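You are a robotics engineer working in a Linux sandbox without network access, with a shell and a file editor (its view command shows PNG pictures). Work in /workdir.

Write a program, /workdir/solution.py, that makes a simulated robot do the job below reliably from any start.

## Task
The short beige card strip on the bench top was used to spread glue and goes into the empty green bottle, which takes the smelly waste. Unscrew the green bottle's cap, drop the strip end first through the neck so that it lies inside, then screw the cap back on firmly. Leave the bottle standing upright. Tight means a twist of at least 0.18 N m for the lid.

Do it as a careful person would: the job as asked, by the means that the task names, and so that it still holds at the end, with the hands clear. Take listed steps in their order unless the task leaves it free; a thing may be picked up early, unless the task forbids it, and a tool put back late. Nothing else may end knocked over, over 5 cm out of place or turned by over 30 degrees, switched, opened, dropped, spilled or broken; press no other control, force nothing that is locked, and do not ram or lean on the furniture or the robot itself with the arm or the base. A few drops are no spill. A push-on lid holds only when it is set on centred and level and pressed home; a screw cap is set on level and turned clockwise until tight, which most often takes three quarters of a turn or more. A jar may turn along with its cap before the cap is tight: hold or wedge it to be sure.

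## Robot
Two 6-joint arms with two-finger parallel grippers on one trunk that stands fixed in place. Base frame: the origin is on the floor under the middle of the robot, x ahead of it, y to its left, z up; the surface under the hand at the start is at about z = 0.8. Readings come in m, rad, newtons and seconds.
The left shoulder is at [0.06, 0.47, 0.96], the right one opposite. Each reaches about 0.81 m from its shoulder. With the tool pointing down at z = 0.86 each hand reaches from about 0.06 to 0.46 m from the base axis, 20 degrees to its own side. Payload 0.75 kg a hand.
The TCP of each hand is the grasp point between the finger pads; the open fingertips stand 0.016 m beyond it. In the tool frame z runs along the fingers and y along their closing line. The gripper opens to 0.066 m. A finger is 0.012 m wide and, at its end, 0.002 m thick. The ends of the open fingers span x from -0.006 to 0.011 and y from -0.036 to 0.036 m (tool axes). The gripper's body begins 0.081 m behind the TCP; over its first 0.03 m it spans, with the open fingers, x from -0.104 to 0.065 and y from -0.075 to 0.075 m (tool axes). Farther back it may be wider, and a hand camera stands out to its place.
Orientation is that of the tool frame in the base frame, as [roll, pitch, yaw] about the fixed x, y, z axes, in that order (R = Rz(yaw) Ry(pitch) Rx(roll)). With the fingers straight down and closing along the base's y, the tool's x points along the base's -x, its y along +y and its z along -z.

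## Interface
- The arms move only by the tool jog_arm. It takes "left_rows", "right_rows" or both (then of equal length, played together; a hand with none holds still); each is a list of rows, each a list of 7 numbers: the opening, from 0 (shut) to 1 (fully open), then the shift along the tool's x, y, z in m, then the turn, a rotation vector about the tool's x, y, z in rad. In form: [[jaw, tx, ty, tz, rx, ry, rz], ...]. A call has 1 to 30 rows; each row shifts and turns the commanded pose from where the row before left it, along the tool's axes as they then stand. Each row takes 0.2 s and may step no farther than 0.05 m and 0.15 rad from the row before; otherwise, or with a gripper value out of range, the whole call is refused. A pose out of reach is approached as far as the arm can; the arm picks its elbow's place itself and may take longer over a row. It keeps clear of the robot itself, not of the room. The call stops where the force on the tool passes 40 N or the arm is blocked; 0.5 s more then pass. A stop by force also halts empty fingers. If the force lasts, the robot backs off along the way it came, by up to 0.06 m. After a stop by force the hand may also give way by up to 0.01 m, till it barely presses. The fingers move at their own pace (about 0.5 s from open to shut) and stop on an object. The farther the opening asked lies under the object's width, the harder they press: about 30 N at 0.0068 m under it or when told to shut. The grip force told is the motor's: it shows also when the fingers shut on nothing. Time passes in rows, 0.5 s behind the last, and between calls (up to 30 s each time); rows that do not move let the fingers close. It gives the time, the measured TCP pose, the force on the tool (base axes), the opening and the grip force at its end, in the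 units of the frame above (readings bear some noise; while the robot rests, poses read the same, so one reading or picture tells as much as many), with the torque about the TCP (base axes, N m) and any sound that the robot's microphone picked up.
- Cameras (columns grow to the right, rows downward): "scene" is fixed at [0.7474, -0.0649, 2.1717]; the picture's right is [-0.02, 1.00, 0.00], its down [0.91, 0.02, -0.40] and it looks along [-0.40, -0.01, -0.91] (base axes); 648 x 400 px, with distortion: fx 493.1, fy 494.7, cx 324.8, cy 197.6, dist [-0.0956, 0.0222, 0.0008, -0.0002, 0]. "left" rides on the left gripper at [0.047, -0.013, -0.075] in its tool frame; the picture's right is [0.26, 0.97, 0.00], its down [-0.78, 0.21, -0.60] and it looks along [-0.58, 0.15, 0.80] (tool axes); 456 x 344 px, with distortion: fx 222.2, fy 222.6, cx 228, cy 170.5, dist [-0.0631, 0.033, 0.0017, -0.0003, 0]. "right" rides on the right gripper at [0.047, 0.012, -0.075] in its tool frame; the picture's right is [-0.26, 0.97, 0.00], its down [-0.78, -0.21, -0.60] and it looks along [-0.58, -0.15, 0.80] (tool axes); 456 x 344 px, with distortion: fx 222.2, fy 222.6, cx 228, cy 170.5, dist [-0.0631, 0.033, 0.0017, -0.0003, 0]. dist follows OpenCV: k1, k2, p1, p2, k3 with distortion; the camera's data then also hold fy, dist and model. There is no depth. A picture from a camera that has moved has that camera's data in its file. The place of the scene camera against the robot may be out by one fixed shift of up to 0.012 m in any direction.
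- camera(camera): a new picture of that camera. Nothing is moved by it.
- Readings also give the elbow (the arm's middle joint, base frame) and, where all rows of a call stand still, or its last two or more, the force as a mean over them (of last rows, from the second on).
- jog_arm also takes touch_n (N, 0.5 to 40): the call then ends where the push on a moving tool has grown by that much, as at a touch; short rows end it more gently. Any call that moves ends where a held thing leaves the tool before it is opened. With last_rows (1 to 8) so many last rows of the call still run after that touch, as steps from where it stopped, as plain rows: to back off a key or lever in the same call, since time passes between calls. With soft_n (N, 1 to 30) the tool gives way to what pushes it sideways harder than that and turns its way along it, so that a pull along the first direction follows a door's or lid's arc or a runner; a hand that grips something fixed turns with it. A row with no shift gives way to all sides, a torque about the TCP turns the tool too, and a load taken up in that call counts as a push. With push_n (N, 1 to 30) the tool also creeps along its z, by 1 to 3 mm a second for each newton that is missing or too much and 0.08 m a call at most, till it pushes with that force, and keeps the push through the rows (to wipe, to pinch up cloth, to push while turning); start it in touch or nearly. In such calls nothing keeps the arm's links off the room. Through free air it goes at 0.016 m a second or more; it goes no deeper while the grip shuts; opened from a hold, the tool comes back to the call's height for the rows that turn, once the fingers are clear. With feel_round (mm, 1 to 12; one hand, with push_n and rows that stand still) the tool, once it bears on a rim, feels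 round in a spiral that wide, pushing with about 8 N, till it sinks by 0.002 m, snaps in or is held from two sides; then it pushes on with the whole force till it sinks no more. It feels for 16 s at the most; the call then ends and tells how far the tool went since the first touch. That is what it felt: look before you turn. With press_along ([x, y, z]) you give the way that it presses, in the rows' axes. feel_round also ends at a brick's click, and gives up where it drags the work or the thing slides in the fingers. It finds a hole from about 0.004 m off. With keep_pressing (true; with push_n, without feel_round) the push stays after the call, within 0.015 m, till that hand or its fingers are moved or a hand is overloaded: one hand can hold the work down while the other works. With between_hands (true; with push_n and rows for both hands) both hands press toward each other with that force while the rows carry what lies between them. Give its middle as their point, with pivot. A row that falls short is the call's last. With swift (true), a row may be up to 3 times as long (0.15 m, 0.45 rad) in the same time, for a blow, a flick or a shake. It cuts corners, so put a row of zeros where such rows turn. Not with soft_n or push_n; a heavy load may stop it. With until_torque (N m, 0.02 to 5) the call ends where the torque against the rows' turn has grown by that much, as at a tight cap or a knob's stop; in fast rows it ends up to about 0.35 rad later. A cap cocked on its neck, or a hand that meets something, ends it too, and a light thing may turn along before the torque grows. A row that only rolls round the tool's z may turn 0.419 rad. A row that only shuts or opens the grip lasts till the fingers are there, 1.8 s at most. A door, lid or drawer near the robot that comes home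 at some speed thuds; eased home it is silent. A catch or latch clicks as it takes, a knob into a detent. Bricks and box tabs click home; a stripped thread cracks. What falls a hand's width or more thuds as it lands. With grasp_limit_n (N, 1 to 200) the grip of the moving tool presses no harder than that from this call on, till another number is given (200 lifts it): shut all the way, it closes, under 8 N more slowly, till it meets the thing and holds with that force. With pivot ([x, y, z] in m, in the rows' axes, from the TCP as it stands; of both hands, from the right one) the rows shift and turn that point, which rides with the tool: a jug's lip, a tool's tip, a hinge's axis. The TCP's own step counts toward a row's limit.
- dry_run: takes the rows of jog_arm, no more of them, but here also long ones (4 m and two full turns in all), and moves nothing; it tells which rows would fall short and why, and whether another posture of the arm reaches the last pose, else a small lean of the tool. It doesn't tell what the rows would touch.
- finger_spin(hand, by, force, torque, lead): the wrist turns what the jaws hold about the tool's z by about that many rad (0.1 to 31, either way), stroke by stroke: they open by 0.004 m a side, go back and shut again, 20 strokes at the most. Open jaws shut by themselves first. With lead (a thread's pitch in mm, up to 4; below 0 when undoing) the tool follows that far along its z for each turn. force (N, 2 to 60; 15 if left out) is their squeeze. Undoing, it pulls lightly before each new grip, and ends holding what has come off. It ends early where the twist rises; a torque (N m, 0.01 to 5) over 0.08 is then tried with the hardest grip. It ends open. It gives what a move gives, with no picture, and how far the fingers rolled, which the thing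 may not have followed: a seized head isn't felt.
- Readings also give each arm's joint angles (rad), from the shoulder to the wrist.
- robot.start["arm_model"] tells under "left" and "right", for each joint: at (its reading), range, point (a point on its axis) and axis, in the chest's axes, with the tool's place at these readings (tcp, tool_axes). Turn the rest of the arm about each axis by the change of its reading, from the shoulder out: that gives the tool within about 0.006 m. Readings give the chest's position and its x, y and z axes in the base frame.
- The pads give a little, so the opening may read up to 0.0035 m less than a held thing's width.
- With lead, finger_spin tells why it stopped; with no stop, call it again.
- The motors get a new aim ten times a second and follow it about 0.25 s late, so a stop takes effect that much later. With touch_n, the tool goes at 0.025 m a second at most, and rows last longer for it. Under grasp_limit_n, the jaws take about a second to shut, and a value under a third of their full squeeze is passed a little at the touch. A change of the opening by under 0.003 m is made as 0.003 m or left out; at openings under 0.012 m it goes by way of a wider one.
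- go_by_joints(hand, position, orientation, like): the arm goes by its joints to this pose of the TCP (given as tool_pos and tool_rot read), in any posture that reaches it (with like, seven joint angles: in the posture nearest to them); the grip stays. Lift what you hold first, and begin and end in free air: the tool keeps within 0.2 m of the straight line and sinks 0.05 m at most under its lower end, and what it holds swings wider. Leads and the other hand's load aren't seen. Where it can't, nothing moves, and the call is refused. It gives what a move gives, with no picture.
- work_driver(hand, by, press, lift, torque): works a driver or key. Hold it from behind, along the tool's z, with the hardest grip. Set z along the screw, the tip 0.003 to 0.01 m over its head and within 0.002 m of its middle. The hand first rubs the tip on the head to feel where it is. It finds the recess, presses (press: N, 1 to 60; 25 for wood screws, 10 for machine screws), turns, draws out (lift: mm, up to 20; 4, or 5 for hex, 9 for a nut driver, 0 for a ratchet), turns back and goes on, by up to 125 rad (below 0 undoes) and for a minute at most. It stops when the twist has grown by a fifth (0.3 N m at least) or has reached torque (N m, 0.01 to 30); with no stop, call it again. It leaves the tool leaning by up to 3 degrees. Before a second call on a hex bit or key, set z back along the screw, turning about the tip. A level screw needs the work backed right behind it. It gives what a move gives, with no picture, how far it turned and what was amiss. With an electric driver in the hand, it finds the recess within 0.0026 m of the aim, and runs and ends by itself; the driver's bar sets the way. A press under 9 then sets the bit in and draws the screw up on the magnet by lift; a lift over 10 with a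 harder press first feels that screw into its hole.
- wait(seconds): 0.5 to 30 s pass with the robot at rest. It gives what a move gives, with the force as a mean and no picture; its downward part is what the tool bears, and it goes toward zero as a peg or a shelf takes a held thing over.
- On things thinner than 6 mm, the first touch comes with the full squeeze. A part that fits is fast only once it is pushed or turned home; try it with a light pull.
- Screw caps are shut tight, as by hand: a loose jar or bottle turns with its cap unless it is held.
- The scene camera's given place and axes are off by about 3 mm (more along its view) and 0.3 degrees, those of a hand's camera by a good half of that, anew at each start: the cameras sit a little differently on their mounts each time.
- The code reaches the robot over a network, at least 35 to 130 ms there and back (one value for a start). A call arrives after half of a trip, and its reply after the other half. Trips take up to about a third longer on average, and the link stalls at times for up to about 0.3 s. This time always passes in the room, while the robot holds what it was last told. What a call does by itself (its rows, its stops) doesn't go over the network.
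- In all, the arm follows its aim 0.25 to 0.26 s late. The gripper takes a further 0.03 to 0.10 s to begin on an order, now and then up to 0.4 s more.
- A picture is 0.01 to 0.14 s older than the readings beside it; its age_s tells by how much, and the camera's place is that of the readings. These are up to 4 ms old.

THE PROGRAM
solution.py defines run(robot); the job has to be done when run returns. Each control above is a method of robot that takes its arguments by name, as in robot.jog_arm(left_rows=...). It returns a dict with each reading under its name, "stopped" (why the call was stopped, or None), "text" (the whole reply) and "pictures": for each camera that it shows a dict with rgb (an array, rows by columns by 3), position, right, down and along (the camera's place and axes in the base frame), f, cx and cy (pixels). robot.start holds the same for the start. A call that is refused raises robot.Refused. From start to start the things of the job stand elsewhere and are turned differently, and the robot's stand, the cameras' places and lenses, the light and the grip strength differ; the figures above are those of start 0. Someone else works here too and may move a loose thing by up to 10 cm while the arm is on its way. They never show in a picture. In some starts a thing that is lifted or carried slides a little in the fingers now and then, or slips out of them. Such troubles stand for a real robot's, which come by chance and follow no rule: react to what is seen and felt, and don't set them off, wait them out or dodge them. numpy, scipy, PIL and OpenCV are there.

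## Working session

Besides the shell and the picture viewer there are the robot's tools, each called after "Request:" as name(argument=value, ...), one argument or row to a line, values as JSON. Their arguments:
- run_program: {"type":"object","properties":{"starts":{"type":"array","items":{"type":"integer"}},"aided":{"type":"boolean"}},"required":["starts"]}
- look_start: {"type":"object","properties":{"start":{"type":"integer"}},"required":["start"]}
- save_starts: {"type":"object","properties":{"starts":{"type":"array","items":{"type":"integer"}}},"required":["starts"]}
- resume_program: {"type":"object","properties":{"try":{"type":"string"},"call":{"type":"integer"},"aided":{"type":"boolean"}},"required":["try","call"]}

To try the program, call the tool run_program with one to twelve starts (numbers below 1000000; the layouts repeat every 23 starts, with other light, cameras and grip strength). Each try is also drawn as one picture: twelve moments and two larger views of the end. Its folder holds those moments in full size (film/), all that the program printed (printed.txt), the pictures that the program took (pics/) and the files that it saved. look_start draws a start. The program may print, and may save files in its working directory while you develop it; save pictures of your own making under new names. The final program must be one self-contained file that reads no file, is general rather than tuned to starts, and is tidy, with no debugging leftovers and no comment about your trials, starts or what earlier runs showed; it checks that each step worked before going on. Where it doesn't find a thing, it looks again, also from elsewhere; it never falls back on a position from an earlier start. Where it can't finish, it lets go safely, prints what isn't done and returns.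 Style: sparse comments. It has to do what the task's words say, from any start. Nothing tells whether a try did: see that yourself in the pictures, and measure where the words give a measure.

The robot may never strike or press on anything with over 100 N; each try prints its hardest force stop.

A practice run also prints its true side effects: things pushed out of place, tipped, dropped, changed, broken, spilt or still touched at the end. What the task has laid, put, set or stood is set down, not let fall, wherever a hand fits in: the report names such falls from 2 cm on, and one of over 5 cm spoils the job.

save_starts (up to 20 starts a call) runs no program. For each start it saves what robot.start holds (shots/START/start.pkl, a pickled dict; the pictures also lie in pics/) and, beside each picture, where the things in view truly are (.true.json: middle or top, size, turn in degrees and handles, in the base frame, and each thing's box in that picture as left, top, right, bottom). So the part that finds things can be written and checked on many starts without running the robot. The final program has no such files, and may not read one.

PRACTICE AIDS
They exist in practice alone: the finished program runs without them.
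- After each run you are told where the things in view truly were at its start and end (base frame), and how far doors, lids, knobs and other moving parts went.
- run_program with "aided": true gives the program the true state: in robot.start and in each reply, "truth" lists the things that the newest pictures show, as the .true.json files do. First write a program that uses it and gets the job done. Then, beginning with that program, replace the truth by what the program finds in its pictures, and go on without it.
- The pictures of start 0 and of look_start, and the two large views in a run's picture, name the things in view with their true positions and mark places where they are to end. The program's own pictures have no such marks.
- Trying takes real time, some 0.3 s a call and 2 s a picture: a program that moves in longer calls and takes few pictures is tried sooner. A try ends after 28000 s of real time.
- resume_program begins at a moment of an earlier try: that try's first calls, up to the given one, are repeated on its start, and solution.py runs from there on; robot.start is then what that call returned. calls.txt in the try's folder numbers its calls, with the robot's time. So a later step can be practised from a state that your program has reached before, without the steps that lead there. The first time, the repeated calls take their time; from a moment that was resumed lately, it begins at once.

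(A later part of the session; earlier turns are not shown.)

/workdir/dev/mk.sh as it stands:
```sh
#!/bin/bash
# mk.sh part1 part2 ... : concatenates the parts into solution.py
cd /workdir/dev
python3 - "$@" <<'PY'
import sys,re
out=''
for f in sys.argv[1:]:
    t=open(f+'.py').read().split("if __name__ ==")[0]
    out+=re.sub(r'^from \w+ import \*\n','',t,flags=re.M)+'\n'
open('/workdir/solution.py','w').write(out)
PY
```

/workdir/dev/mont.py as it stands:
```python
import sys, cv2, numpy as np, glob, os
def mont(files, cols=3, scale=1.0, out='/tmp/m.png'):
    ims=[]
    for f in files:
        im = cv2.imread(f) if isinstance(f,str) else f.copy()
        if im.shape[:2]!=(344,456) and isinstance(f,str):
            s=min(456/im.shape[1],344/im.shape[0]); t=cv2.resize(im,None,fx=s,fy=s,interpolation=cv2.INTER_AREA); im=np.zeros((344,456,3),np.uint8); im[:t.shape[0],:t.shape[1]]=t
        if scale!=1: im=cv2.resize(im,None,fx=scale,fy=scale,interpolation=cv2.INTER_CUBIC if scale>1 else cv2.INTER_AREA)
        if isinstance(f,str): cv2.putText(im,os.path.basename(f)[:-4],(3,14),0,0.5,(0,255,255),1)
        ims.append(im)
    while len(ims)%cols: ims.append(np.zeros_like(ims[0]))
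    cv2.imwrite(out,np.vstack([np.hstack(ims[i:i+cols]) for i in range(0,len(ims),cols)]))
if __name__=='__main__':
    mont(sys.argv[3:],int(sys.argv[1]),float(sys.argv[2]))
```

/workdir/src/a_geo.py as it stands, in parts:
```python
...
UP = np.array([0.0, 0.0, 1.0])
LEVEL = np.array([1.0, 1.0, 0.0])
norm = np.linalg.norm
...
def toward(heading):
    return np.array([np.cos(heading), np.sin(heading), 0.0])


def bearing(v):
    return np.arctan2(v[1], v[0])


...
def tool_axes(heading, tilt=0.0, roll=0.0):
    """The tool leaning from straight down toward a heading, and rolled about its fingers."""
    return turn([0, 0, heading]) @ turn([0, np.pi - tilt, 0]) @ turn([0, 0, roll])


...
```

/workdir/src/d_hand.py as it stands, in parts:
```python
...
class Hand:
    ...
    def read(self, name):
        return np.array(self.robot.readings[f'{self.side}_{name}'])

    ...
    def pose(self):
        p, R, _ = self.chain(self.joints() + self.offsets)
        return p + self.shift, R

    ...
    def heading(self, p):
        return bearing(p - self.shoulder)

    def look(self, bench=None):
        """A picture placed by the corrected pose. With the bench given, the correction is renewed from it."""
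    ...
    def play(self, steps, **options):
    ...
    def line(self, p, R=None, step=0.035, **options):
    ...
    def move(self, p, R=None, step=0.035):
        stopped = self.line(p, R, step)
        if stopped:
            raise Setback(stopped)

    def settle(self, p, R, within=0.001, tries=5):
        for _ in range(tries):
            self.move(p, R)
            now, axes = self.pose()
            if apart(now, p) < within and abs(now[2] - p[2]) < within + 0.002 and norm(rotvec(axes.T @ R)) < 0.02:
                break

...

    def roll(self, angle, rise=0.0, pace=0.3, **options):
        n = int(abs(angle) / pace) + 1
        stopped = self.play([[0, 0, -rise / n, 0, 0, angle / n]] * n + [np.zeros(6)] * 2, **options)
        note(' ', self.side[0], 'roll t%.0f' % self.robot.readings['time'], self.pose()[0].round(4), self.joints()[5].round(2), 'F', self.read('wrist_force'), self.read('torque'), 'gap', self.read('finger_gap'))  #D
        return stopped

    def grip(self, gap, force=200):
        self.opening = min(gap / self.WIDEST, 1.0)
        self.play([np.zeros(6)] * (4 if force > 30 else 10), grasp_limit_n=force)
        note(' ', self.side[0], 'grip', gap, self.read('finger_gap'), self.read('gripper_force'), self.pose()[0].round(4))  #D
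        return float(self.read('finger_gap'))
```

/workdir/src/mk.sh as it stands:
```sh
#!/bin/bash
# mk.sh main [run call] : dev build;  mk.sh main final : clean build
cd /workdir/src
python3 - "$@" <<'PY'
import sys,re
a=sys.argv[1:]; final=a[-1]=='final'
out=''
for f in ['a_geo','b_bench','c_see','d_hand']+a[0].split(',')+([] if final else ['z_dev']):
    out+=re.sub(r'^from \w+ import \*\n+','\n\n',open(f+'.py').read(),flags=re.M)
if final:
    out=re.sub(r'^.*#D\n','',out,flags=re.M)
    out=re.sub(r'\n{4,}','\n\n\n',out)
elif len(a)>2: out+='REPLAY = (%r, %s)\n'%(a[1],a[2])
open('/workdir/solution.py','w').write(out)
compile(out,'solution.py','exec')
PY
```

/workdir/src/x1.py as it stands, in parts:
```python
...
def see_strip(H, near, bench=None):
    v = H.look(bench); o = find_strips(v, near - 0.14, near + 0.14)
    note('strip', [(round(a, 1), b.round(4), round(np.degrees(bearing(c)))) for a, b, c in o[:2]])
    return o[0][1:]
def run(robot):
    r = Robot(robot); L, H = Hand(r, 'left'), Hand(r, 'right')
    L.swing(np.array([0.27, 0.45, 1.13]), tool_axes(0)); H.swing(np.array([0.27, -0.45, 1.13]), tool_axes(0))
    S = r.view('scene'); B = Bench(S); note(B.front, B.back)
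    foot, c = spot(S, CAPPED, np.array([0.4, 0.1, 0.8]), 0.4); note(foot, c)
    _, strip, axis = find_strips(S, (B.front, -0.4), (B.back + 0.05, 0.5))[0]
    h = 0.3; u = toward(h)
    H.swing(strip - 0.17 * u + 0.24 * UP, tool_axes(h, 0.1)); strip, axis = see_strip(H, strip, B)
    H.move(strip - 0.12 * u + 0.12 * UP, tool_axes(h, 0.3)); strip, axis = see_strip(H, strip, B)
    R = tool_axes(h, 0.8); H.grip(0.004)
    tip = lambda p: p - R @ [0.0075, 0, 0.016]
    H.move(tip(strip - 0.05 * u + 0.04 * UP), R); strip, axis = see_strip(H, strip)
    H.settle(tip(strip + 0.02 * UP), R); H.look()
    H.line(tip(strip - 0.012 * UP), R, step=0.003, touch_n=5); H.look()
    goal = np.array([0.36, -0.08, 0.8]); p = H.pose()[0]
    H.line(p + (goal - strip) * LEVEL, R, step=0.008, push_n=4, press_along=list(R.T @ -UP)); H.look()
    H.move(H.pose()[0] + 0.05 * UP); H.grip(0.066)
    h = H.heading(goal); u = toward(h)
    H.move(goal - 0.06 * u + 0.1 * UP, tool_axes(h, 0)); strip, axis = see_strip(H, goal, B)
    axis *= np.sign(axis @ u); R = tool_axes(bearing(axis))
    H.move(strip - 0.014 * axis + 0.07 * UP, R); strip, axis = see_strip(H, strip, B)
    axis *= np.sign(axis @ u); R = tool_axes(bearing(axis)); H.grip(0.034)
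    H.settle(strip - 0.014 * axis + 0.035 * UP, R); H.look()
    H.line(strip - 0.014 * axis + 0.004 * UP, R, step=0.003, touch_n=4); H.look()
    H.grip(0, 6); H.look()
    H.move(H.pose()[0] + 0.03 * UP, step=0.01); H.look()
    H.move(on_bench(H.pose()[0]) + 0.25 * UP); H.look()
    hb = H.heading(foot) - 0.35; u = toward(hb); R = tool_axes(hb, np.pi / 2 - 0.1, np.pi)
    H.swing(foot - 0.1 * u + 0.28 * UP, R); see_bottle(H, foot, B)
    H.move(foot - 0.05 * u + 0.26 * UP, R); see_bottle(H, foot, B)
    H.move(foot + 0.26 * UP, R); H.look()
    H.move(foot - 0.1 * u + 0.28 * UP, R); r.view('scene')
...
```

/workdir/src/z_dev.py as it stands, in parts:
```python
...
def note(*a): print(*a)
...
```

View /tmp/m.png

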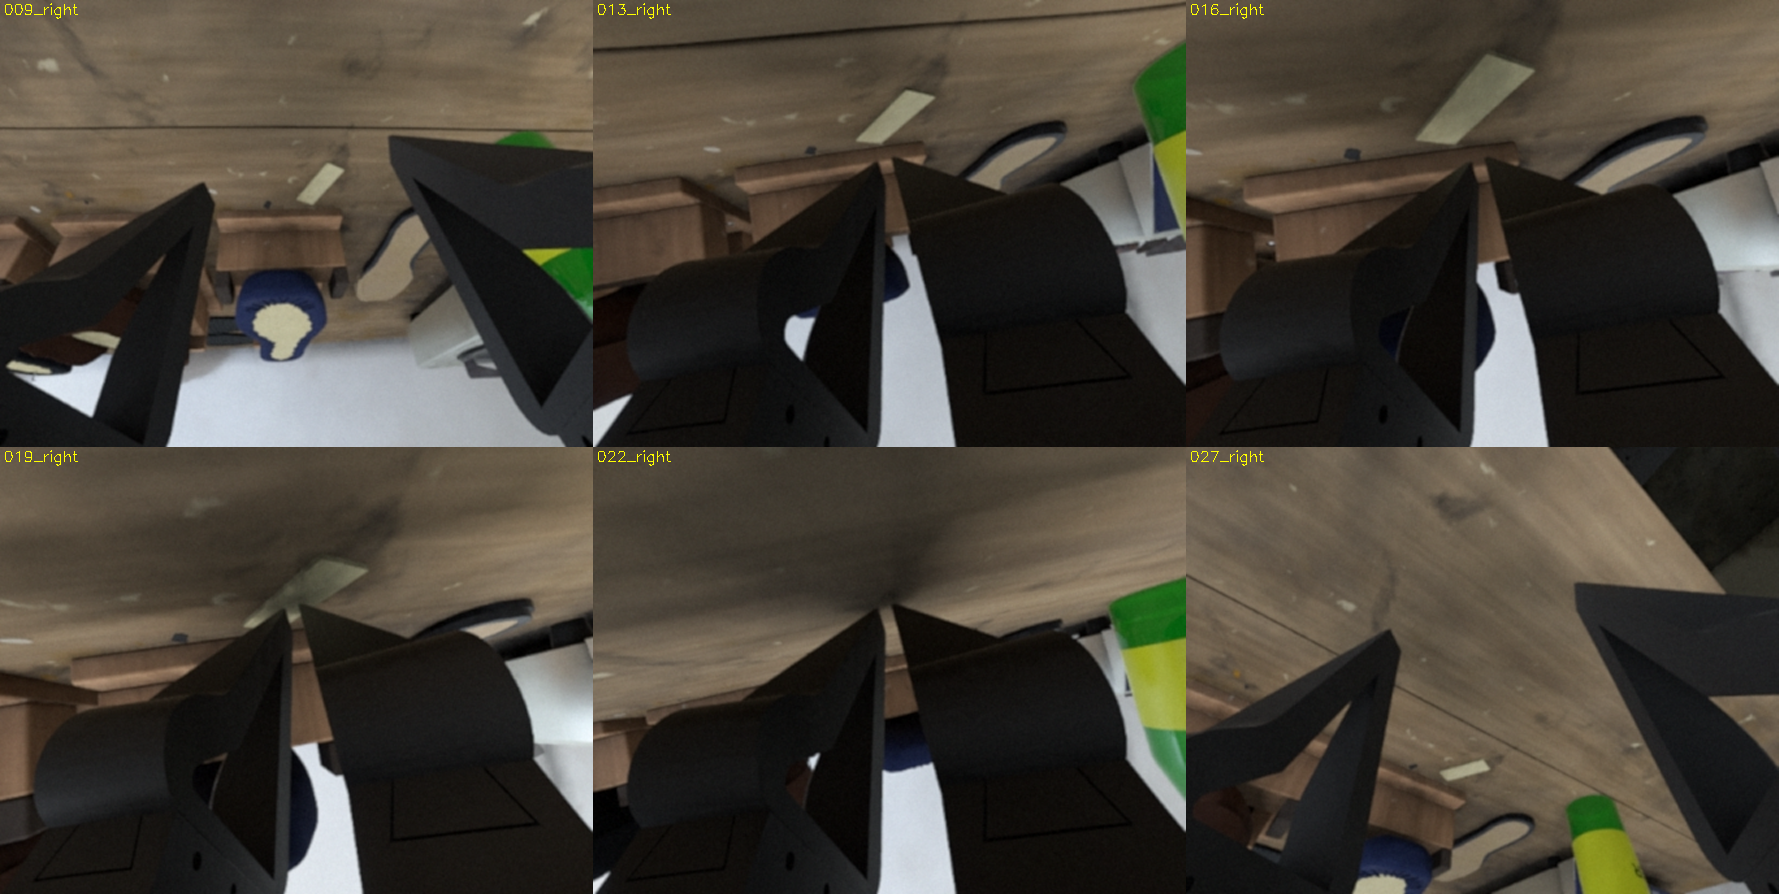

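```bash
cd /workdir/src; python3 - <<'E'
t=open('x1.py').read()
i=t.index("    goal = np.array"); 
t=t[:i]+'''    def raw(d, n, **k):
        H.play([np.r_[R.T @ d / n, 0, 0, 0]] * n + [np.zeros(6)] * 2, **k); print(H.pose()[0].round(4), H.read('wrist_force'), H.read('torque')); H.look()
    raw(-0.005 * UP, 3)
    for k in range(5): raw(-0.008 * u, 3)
    raw(-0.005 * UP, 3)
    for k in range(3): raw(-0.008 * u, 3)
'''
open('x2.py','w').write(t)
E
./mk.sh x2 011_start20 15
```

```text
(no output)
```

Request:
resume_program(
  try="011_start20",
  call=15,
  aided=true,
)

```text
start 20: the program ran to its end; ended at 45 s after 20 calls; force stops 0; side effects: shank strip is still touched; picture: runs/012_start20/film.png
truly, at the start (base frame, m): thinner bottle middle [0.471, 0.146, 0.901], turned -148.0 degrees; card strip middle [0.502, -0.016, 0.801], turned -27.0 degrees; lid middle [0.471, 0.146, 0.998], turned -148.0 degrees; lasting margin middle [0.571, -0.348, 0.9], its own corners [[0.64, -0.32, 0.887], [0.522, -0.319, 0.914], [0.522, -0.372, 0.914], [0.64, -0.387, 0.887]], 44% lying open
truly, at the end (base frame, m): thinner bottle middle [0.471, 0.146, 0.901], turned -148.0 degrees; card strip middle [0.463, -0.034, 0.801], turned -28.0 degrees; shoe on its last middle [0.64, -0.051, 0.853], turned -180.0 degrees; lasting margin middle [0.571, -0.202, 0.901], its own corners [[0.64, -0.163, 0.887], [0.522, -0.178, 0.915], [0.522, -0.231, 0.916], [0.64, -0.23, 0.887]], 49% lying open; bound insole middle [0.65, 0.101, 0.807], turned 2.0 degrees; bound insole middle [0.65, 0.101, 0.802], turned 0.0 degrees; lid middle [0.471, 0.146, 0.998], turned -148.0 degrees; shoe on its last middle [0.64, -0.201, 0.853], turned -180.0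 degrees; lasting margin middle [0.571, -0.348, 0.9], its own corners [[0.64, -0.32, 0.887], [0.522, -0.319, 0.914], [0.522, -0.372, 0.914], [0.64, -0.387, 0.887]], 44% lying open; shoe on its last middle [0.64, -0.349, 0.853], turned 180.0 degrees; bench stove knob middle [0.55, 0.358, 0.858], turned to 0.0 degrees (shut 0.0, open 150.0); left-foot rubber outsole middle [0.866, -0.12, 0.805], turned -90.0 degrees
truly, parts that move: bench stove knob turns from 0 (shut) to 150 (open) degrees: 0 at the start, 0 to 0 on the way, 0 at the end
```

```bash
cd /workdir; sed -n '/live/,$p' runs/012_start20/out.txt | sed 's/tle.*rip/rip/; s/lid.*//'; python3 dev/mont.py 4 1 $(ls runs/012_start20/pics/*right.png | tail -10 | head -8)
```

```text
--- live ---
  #15 pic right rip [0.502, -0.016, 0.801] -27 0 
[ 0.4982 -0.0156  0.8203] [-6.9 -9.9  2.3] [ 0.01 -0.04  0.08]
  #17 pic right rip [0.502, -0.016, 0.801] -28 0 
[ 0.4963 -0.018   0.8198] [11.6 14.5 -2.1] [-0.13  0.01 -0.21]
  #19 pic right rip [0.5, -0.018, 0.801] -28 0 
[ 0.4896 -0.0216  0.8198] [11.3 14.9 -2.5] [-0.13 -0.02 -0.26]
  #21 pic right rip [0.493, -0.022, 0.801] -28 0 
[ 0.4826 -0.0245  0.8199] [11.1 14.4 -2.1] [-0.13 -0.05 -0.24]
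  #23 pic right rip [0.487, -0.025, 0.801] -28 0 
[ 0.4749 -0.0279  0.8198] [11.2 14.4 -2.4] [-0.1  -0.05 -0.25]
  #25 pic right rip [0.479, -0.028, 0.801] -28 0 
[ 0.4676 -0.0302  0.82  ] [11.3 12.7 -2.5] [-0.1  -0.02 -0.13]
  #27 pic right rip [0.473, -0.031, 0.801] -28 0 
[ 0.4673 -0.0299  0.8202] [5.7 5.8 1.3] [-0.18 -0.03 -0.34]
  #29 pic right rip [0.472, -0.03, 0.801] -28 0 
[ 0.4605 -0.0305  0.8198] [10.2 12.7 -0.2] [-0.05 -0.05 -0.17]
  #31 pic right rip [0.47, -0.031, 0.801] -28 0 
[ 0.4537 -0.0335  0.8197] [11.  13.8 -0.5] [-0.01 -0.01 -0.1 ]
  #33 pic right rip [0.466, -0.033, 0.801] -28 0 
[ 0.4458 -0.0354  0.8198] [11.6 12.2 -0.4] [0.21 0.08 0.12]
  #35 pic right rip [0.463, -0.034, 0.801] -28 0 
```

View /tmp/m.png

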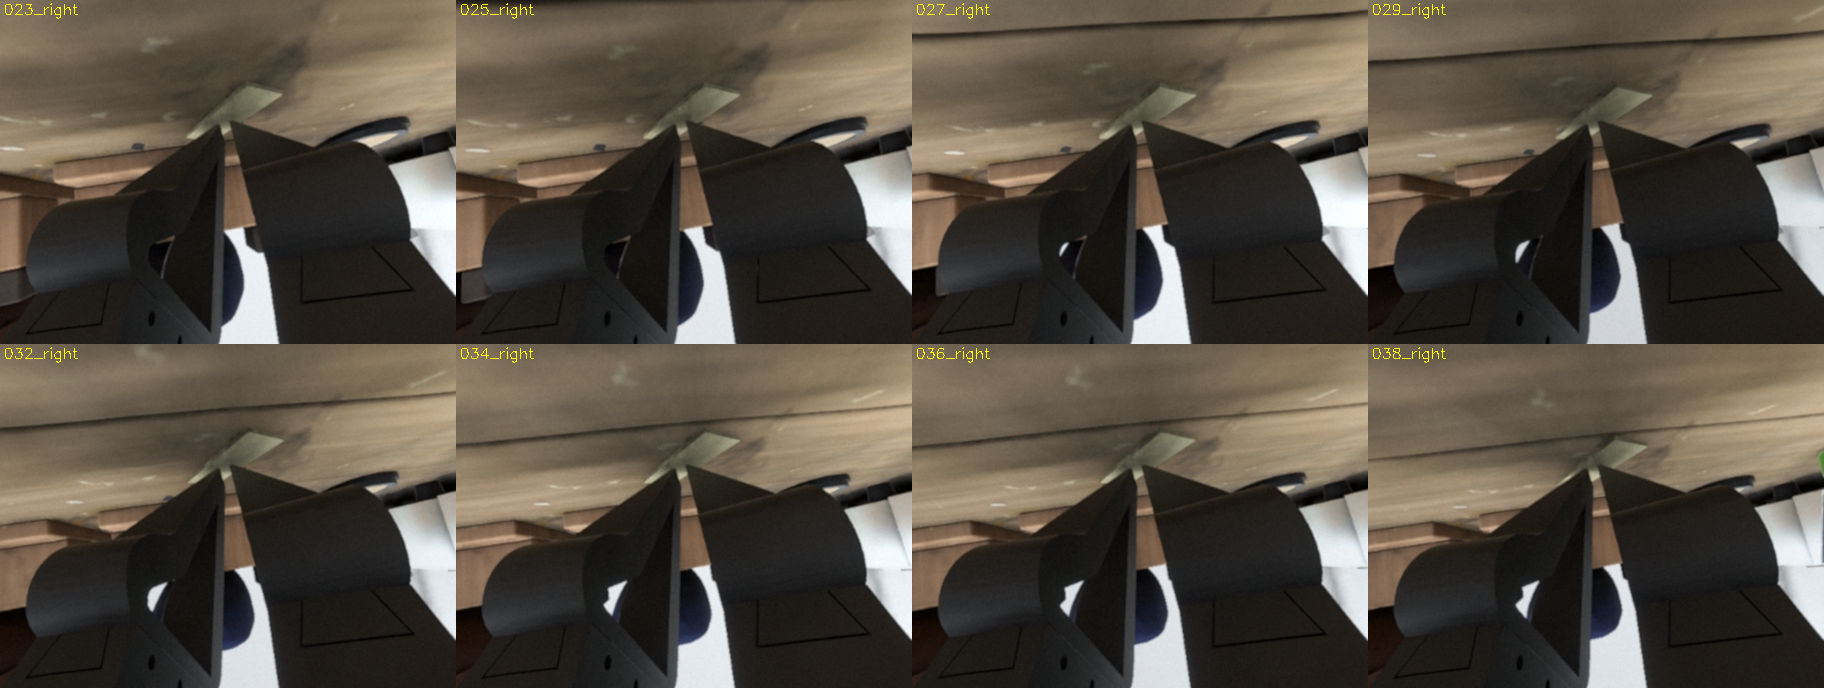

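```bash
cd /workdir/src; python3 - <<'E'
t=open('x1.py').read()
i=t.index("    R = tool_axes(h, 0.8)"); j=t.index("    h = H.heading(goal)")
t=t[:i]+'''    h = bearing(-axis) + 0.45; u = toward(h); R = tool_axes(h, 0.65); H.grip(0.04)
    tip = lambda p: p - R @ [0.0075, 0, 0.016]
    H.move(tip(strip - 0.05 * u + 0.04 * UP), R); strip, axis = see_strip(H, strip)
    H.settle(tip(strip + 0.02 * UP), R); H.look()
    H.line(tip(strip - 0.012 * UP), R, step=0.003, touch_n=4); H.look()
    H.grip(0, 6); H.look()
    goal = np.array([0.36, -0.08, 0.8]); p = H.pose()[0]
    H.move(p + 0.012 * UP, R, step=0.004); H.look()
    H.move(p + (goal - strip) * LEVEL + 0.012 * UP, R, step=0.015); H.look()
    H.line(H.pose()[0] - 0.03 * UP, R, step=0.003, touch_n=4); H.look(); H.grip(0.03)
    H.move(H.pose()[0] + 0.05 * UP); H.grip(0.066)
'''+t[j:]
open('x3.py','w').write(t)
E
./mk.sh x3 011_start20 7
```

```text
(no output)
```

Request:
resume_program(
  try="011_start20",
  call=7,
  aided=true,
)

```text
start 20: the program ran to its end; ended at 45 s after 20 calls; force stops 0; side effects: none; picture: runs/013_start20/film.png
truly, at the start (base frame, m): thinner bottle middle [0.471, 0.146, 0.901], turned -148.0 degrees; card strip middle [0.502, -0.016, 0.801], turned -27.0 degrees; lid middle [0.471, 0.146, 0.998], turned -148.0 degrees; lasting margin middle [0.571, -0.348, 0.9], its own corners [[0.64, -0.32, 0.887], [0.522, -0.319, 0.914], [0.522, -0.372, 0.914], [0.64, -0.387, 0.887]], 44% lying open
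truly, at the end (base frame, m): thinner bottle middle [0.471, 0.146, 0.901], turned -148.0 degrees; card strip middle [0.502, -0.016, 0.801], turned -27.0 degrees; lasting margin middle [0.571, -0.202, 0.901], its own corners [[0.64, -0.163, 0.887], [0.522, -0.178, 0.915], [0.522, -0.231, 0.916], [0.64, -0.23, 0.887]], 49% lying open; lasting margin middle [0.571, -0.348, 0.9], its own corners [[0.64, -0.32, 0.887], [0.522, -0.319, 0.914], [0.522, -0.372, 0.914], [0.64, -0.387, 0.887]], 44% lying open; lid middle [0.471, 0.146, 0.998], turned -148.0 degrees; shoe on its last middle [0.64, -0.201, 0.853], turned -180.0 degrees; shoe on its last middle [0.64, -0.051, 0.853], turned -180.0 degrees; shoe on its last middle [0.64, -0.349, 0.853], turned 180.0 degrees; bench stove knob middle [0.55, 0.358, 0.858], turned to 0.0 degrees (shut 0.0, open 150.0); bound insole middle [0.65, 0.101, 0.807], turned 2.0 degrees; bound insole middle [0.65, 0.101, 0.802], turned 0.0 degrees
truly, parts that move: bench stove knob turns from 0 (shut) to 150 (open) degrees: 0 at the start, 0 to 0 on the way, 0 at the end
Traceback (most recent call last):
```

```bash
cd /workdir; sed -n '/live/,$p' runs/013_start20/out.txt | sed 's/tle.*rip/rip/; s/lid.*//'; python3 dev/mont.py 4 1 $(ls runs/013_start20/pics/*right.png | tail -17 | head -16)
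```

```text
--- live ---
  #7 pic right rip [0.502, -0.016, 0.801] -27 0 
right level innov [ 1.2 -1.2  0.1] [-0.   0.1 -0.2] chi 1 [-0.7  0.1  0.1  1.4  1.2 -0.7] [3.1 3.3 0.5]
strip [(np.float64(0.0), array([ 0.5038, -0.0122,  0.8   ]), 153)]
  r grip 0.04 0.04 0.1 [ 0.3892 -0.0486  0.9186]
  r t22 [ 0.4513 -0.0113  0.858 ] err [ 1.2 -0.1  0.8] [ 0.3 -0.2 -0.2] F [ -9.3 -19.    1.7] gap 0.04 q [ 1.1  0.8  1.2 -0.7  0.9  1.4]
  #10 pic right rip [0.502, -0.016, 0.801] -27 0 
strip [(np.float64(0.0), array([ 0.5054, -0.0124,  0.8   ]), 152), (np.float64(16.7), array([0.5727, 0.1075, 0.8   ]), 115)]
  r t24 [ 0.501  -0.0128  0.8361] err [-0.7 -0.4 -1.2] [ 0.1  0.5 -0.4] F [-8.  -9.1  3. ] gap 0.04 q [ 1.   0.9  1.  -0.7  0.9  1.3]
  #12 pic right rip [0.502, -0.016, 0.801] -27 0 
STOP stopped in row 3 (right hand): the force on the tool changed by as much as was asked; the commanded pose now lies on the row's line, as far along as t
  r t25 [ 0.5021 -0.0118  0.8339] err [ 0.4  0.5 28.6] [ 0.4  0.3 -0.3] F [ 6.2  7.2 -0.4] gap 0.04 q [ 1.   0.9  1.  -0.7  0.9  1.3]
  #14 pic right rip [0.502, -0.016, 0.801] -27 0 
  r grip 0 0.0 0.1 [ 0.5018 -0.0122  0.834 ]
  #16 pic right rip [0.502, -0.016, 0.801] -27 0 
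  r t32 [ 0.5026 -0.0114  0.851 ] err [0.8 0.8 5.1] [ 0.5 -0.1 -0.2] F [15.3 21.7 -6. ] gap 0.0 q [ 1.   0.9  1.  -0.7  0.9  1.3]
  #18 pic right rip [0.502, -0.016, 0.801] -27 0 
  r t35 [ 0.3581 -0.0812  0.8485] err [ 1.7 -1.4  2.5] [ 0.1 -0.5 -0. ] F [ 8.1 16.2 -5.8] gap 0.0 q [ 1.2  0.5  1.8 -0.9  0.8  1.8]
  #20 pic right rip [0.502, -0.016, 0.801] -27 0 
STOP stopped in row 3 (right hand): the force on the tool changed by as much as was asked; the commanded pose now lies on the row's line, as far along as t
  r t37 [ 0.3568 -0.0837  0.8452] err [-1.3 -2.5 26.8] [-0.6 -0.2  0.1] F [-1.3 -3.9 -1.9] gap 0.0 q [ 1.2  0.5  1.8 -0.9  0.8  1.8]
  #22 pic right rip [0.502, -0.016, 0.801] -27 0 
  r grip 0.03 0.03 0.1 [ 0.3565 -0.0841  0.8447]
  r t40 [ 0.3567 -0.085   0.8983] err [ 0.2 -0.9  3.6] [ 0.6 -0.2 -0.2] F [ 0.2  0.  -9. ] gap 0.03 q [ 1.2  0.4  1.7 -0.8  0.9  1.7]
  r grip 0.066 0.066 0.1 [ 0.3567 -0.0847  0.8992]
  r t45 [ 0.3235 -0.1267  0.9044] err [0.1 0.8 4.4] [ 0.2 -0.3  0.1] F [ -9.7 -12.4  -1. ] gap 0.066 q [ 0.9  0.3  1.7 -0.   1.1  0. ]
  #27 pic right rip [0.502, -0.016, 0.801] -27 0 
right level innov [ 0.8 -0.4  0.4] [-0.  -0.  -0.1] chi 1 [-0.5  0.2  0.1  1.3  1.1 -0.4] [4.7 2.  1.1]
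strip []
Traceback (most recent call last):
  File "solution.py", line 685, in run
    try: _run(LOG)
         ~~~~^^^^^
  File "solution.py", line 631, in run
    H.move(goal - 0.06 * u + 0.1 * UP, tool_axes(h, 0)); strip, axis = see_strip(H, goal, B)
                                                                       ~~~~~~~~~^^^^^^^^^^^^
  File "solution.py", line 609, in see_strip
    return o[0][1:]
           ~^^^
IndexError: list index out of range
```

View /tmp/m.png

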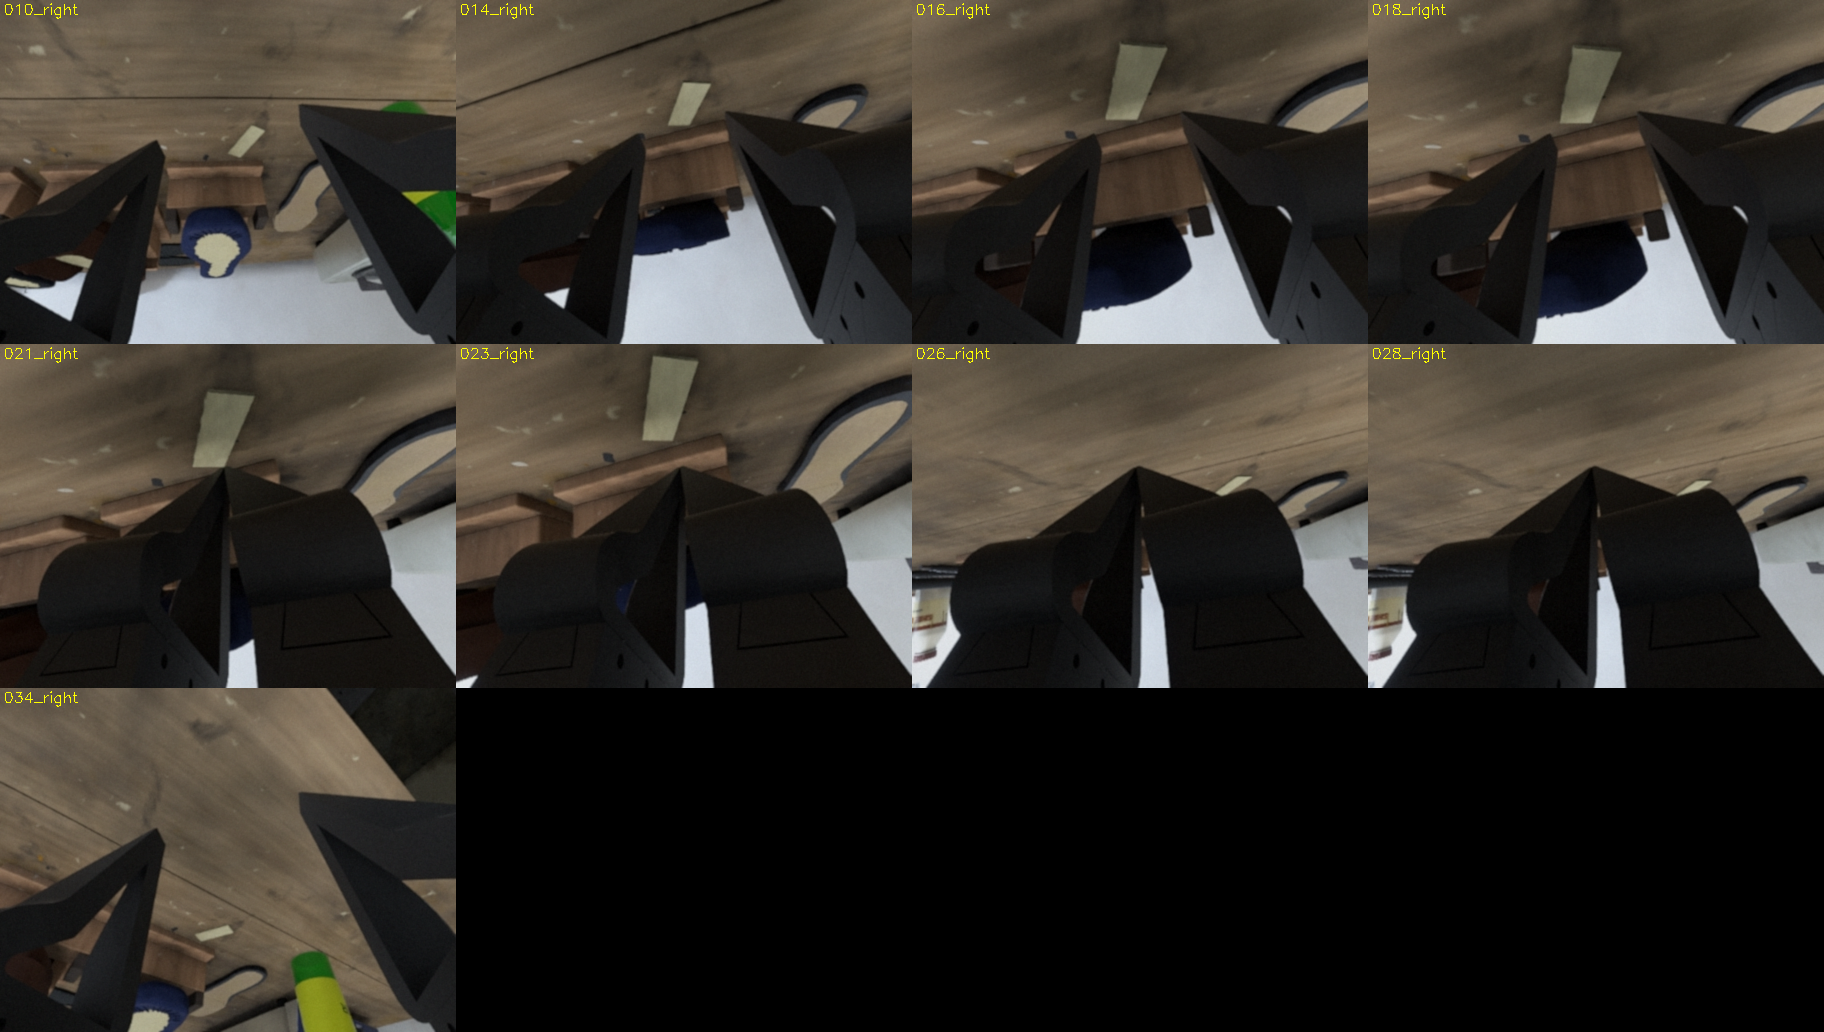

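```bash
cd /workdir/src; python3 - <<'E'
t=open('d_hand.py').read()
t=t.replace('''    def roll(self''','''    def nudge(self, shift):
        """Shifts the commanded pose, whatever the hand bears on. Gives how far the hand went."""
        before, R = self.pose()
        n = int(norm(shift) / 0.003) + 1
        self.play([np.r_[R.T @ shift / n, 0, 0, 0]] * n + [np.zeros(6)] * 2)
        note('  nudge', shift.round(4), self.pose()[0].round(4), self.read('wrist_force'))  #D
        return self.pose()[0] - before

    def touch_down(self, p, R):
        """Lowers the hand to p and on till it sinks no more, then eases off."""
        self.move(p - 0.002 * UP, R, step=0.004)
        for _ in range(5):
            if self.nudge(-0.003 * UP)[2] > -0.0008:
                break
        self.nudge(0.002 * UP)

    def roll(self''')
open('d_hand.py','w').write(t)
t=open('x3.py').read()
t=t.replace("H.line(tip(strip - 0.012 * UP), R, step=0.003, touch_n=4)","H.touch_down(tip(strip), R)").replace("H.line(H.pose()[0] - 0.03 * UP, R, step=0.003, touch_n=4)","H.touch_down(tip(goal), R)").replace("H.line(strip - 0.014 * axis + 0.004 * UP, R, step=0.003, touch_n=4)","H.touch_down(strip - 0.014 * axis + 0.016 * UP, R)")
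open('x3.py','w').write(t)
E
./mk.sh x3 013_start20 12
```

```text
(no output)
```

Request:
resume_program(
  try="013_start20",
  call=12,
  aided=true,
)

```text
start 20: the program ran to its end; ended at 111 s after 50 calls; force stops 0; side effects: none; picture: runs/014_start20/film.png
truly, at the start (base frame, m): thinner bottle middle [0.471, 0.146, 0.901], turned -148.0 degrees; card strip middle [0.502, -0.016, 0.801], turned -27.0 degrees; lid middle [0.471, 0.146, 0.998], turned -148.0 degrees; lasting margin middle [0.571, -0.348, 0.9], its own corners [[0.64, -0.32, 0.887], [0.522, -0.319, 0.914], [0.522, -0.372, 0.914], [0.64, -0.387, 0.887]], 44% lying open
truly, at the end (base frame, m): thinner bottle middle [0.471, 0.146, 0.901], turned -148.0 degrees; card strip middle [0.36, -0.083, 0.801], turned -2.0 degrees; lid middle [0.471, 0.146, 0.998], turned -148.0 degrees; lasting margin middle [0.571, -0.202, 0.901], its own corners [[0.64, -0.163, 0.887], [0.522, -0.178, 0.915], [0.522, -0.231, 0.916], [0.64, -0.23, 0.887]], 49% lying open; shoe on its last middle [0.64, -0.051, 0.853], turned -180.0 degrees; shoe on its last middle [0.64, -0.201, 0.853], turned -180.0 degrees; lasting margin middle [0.571, -0.348, 0.9], its own corners [[0.64, -0.32, 0.887], [0.522, -0.319, 0.914], [0.522, -0.372, 0.914], [0.64, -0.387, 0.887]], 44% lying open; lasting tack middle [0.675, -0.2, 0.901], turned -180.0 degrees; bench stove knob middle [0.55, 0.358, 0.858], turned to 0.0 degrees (shut 0.0, open 150.0); bound insole middle [0.65, 0.101, 0.807], turned 2.0 degrees; bound insole middle [0.65, 0.101, 0.802], turned 0.0 degrees; shoe on its last middle [0.64, -0.349, 0.853], turned 180.0 degrees
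truly, parts that move: bench stove knob turns from 0 (shut) to 150 (open) degrees: 0 at the start, 0 to 0 on the way, 0 at the end
```

```bash
cd /workdir; sed -n '/live/,$p' runs/014_start20/out.txt | sed 's/tle.*rip/rip/; s/lid.*//'; python3 dev/mont.py 4 1 $(ls runs/014_start20/pics/*right.png | tail -17 | head -16)
```

```text
--- live ---
  #12 pic right rip [0.502, -0.016, 0.801] -27 0 
  r t30 [ 0.503  -0.012   0.8186] err [1.4 0.3 3.4] [ 0.1 -0.1  0.1] F [-5.2 -5.8  8.6] gap 0.04 q [ 1.   0.9  1.  -0.7  0.9  1.3]
  nudge [-0.    -0.    -0.003] [ 0.5032 -0.0117  0.8185] [-13.5 -17.2  10.6]
  nudge [0.    0.    0.002] [ 0.5033 -0.0116  0.8185] [-3.  -0.6  9. ]
  #16 pic right rip [0.502, -0.016, 0.801] -27 0 
  r grip 0 0.0177 4.2 [ 0.5046 -0.0108  0.8185]
  #18 pic right rip [0.507, -0.014, 0.802] -1 3 
  r t39 [ 0.5034 -0.0129  0.8223] err [-1.2 -2.1 -8.2] [-0.4  0.8 -0.4] F [-2.1 -3.8 -6.1] gap 0.0177 q [ 1.   0.9  1.  -0.7  0.9  1.3]
  #20 pic right rip [0.505, -0.016, 0.805] -2 3 
  r t42 [ 0.3598 -0.0789  0.8303] err [ 0.6 -0.5 -0.2] [-0.  -0.4  0.2] F [ 7.  14.8 -7.4] gap 0.0177 q [ 1.2  0.5  1.8 -0.9  0.8  1.8]
  #22 pic right rip [0.362, -0.083, 0.813] -1 3 
  r t44 [ 0.3576 -0.079   0.8216] err [1.3 0.9 6.3] [ 0.5 -0.2 -0.1] F [1.2 2.  6.3] gap 0.0177 q [ 1.2  0.5  1.8 -1.   0.7  1.9]
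  nudge [-0.    -0.    -0.003] [ 0.3575 -0.079   0.819 ] [-0.1 -0.3  7.7]
  nudge [-0.    -0.    -0.003] [ 0.3577 -0.0787  0.8189] [-2.5 -4.  11.5]
  nudge [0.    0.    0.002] [ 0.3577 -0.0787  0.8189] [-0.1  0.3 10.3]
  #27 pic right rip [0.36, -0.083, 0.802] -2 2 
  r grip 0.03 0.0297 0.0 [ 0.3577 -0.0793  0.8192]
  r t52 [ 0.3558 -0.0808  0.8618] err [-1.9 -1.5 -7.4] [-0.2  0.9 -0.3] F [  1.    0.  -10.2] gap 0.0297 q [ 1.2  0.5  1.8 -0.9  0.8  1.7]
  r grip 0.066 0.0658 0.1 [ 0.3556 -0.0795  0.8623]
  r t57 [ 0.3245 -0.1281  0.9033] err [ 1.1 -0.5  3.3] [ 0.3 -0.3  0. ] F [ -9.4 -12.7  -0.4] gap 0.0658 q [ 0.9  0.3  1.7 -0.   1.1  0. ]
  #32 pic right rip [0.36, -0.083, 0.801] -2 0 
right level innov [ 1.1 -0.6  0.3] [-0.  -0.  -0.1] chi 1 [-0.4  0.2  0.1  1.3  1.1 -0.4] [5.3 1.7 1.1]
strip [(np.float64(0.1), array([ 0.3623, -0.0796,  0.8   ]), 178)]
  r t61 [ 0.3483 -0.0791  0.8693] err [ 0.   0.1 -0.7] [-0.  -0.1  0.1] F [ -9.7 -14.5   0.7] gap 0.0658 q [ 0.9  0.5  1.4 -0.   1.1  1. ]
  #34 pic right rip [0.36, -0.083, 0.801] -2 0 
right level innov [1.4 1.  0.4] [ 0.   0.4 -0.1] chi 3 [-0.5  0.1  0.   1.5  1.2 -0.4] [5.5 2.4 0.7]
strip [(np.float64(0.0), array([ 0.3621, -0.0803,  0.8   ]), 178)]
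  r grip 0.034 0.0338 0.0 [ 0.3487 -0.0783  0.8703]
  r t65 [ 0.3482 -0.0794  0.8352] err [0.1 0.6 0.2] [ 0.2 -0.2 -0.2] F [2.2 2.1 5.1] gap 0.0338 q [ 1.   0.6  1.5 -0.   1.1  1. ]
  #37 pic right rip [0.36, -0.083, 0.801] -2 0 
  r t67 [ 0.3475 -0.0799  0.8165] err [-0.6 -0.   2.5] [-0.1  0.1  0.3] F [-0.4 -0.7 10.8] gap 0.034 q [ 1.   0.6  1.5 -0.   1.   1. ]
  nudge [-0.    -0.    -0.003] [ 0.3475 -0.0798  0.8165] [-0.2  2.1 16.4]
  nudge [0.    0.    0.002] [ 0.3475 -0.0798  0.8165] [-0.4  0.  14.2]
  #41 pic right rip [0.36, -0.083, 0.801] -2 0 
  r grip 0 0.0315 3.5 [ 0.3475 -0.0813  0.8165]
  #43 pic right rip [0.36, -0.083, 0.801] -2 0 
  r t79 [ 0.3474 -0.0816  0.838 ] err [-0.1 -0.3 -8.5] [-0.5  0.5 -0. ] F [-0.5 -0.5 -7.9] gap 0.0088 q [ 0.9  0.6  1.5 -0.   1.1  1. ]
  #45 pic right rip [0.36, -0.083, 0.801] -2 0 
  r t81 [ 0.3476 -0.0827  1.0517] err [ 0.2 -1.1  1.7] [ 0.5 -0.5  0.1] F [-11.5 -16.6  -9.6] gap 0.0 q [ 0.9  0.4  1.  -0.   1.7  1. ]
  #47 pic right rip [0.36, -0.083, 0.801] -2 0 
  r t89 [0.4006 0.0986 1.0807] err [ 0.3 -0.4  0.7] [-0.1  0.2 -0.1] F [-0.5 -1.8  3.3] gap 0.0 q [ 1.2  0.5  1.4 -1.9  0.6 -1.1]
  #50 pic right rip [0.36, -0.083, 0.801] -2 0 
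level failed 0.7721686326827769
bottle [0.452 0.129 0.8  ] 0.0 [0.452 0.129 0.8  ] [0.452 0.129 1.006] [0. 0. 0.] 0.0
  r t92 [0.4411 0.1276 1.0591] err [ 0.4 -0.9 -0.9] [0.2 0.3 0.1] F [ -9.5 -16.8   2.2] gap 0.0 q [ 1.2  0.7  1.2 -1.8  0.5 -1.2]
  #52 pic right rip [0.36, -0.083, 0.801] -2 0 
level failed 0.7721686326827769
bottle [0.452 0.129 0.8  ] 0.0 [0.452 0.129 0.8  ] [0.452 0.129 1.006] [0. 0. 0.] 0.0
  r t94 [0.4816 0.1593 1.0598] err [ 0.5  1.3 -0.2] [-0.2 -0.  -0.3] F [-10.4 -20.3   2.5] gap 0.0 q [ 1.1  0.9  0.7 -1.5  0.5 -1.6]
  #54 pic right rip [0.36, -0.083, 0.801] -2 0 
  r t96 [0.4013 0.1005 1.0725] err [ 1.   1.4 -7.5] [-0.7  0.1  0.1] F [ 8.8 20.8 -2.6] gap 0.0 q [ 1.2  0.5  1.4 -1.9  0.6 -1.1]
  #56 pic scene rip [0.36, -0.083, 0.801] -2 0 
  r t104 [ 0.3587 -0.082   1.0508] err [-1.3 -2.   0.8] [0.3 0.2 0.2] F [ 0.3  1.6 -7.3] gap 0.0 q [ 0.9  0.5  0.9 -0.   1.7  0. ]
  r t106 [ 0.3618 -0.0772  0.8372] err [1.8 2.8 7.2] [ 0.7 -0.5 -0.3] F [0.5 1.8 4.7] gap 0.0 q [ 0.9  0.6  1.4 -0.   1.1  0. ]
  r grip 0.04 0.04 0.1 [ 0.3614 -0.0778  0.8373]
  r t111 [ 0.3615 -0.0814  1.0461] err [ 1.5 -1.4 -3.9] [-0.3 -0.2 -0.2] F [-10.7 -14.1  -8.8] gap 0.04 q [ 0.9  0.5  1.  -0.   1.7  0. ]
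  #62 pic right rip [0.36, -0.083, 0.801] -2 0 
```

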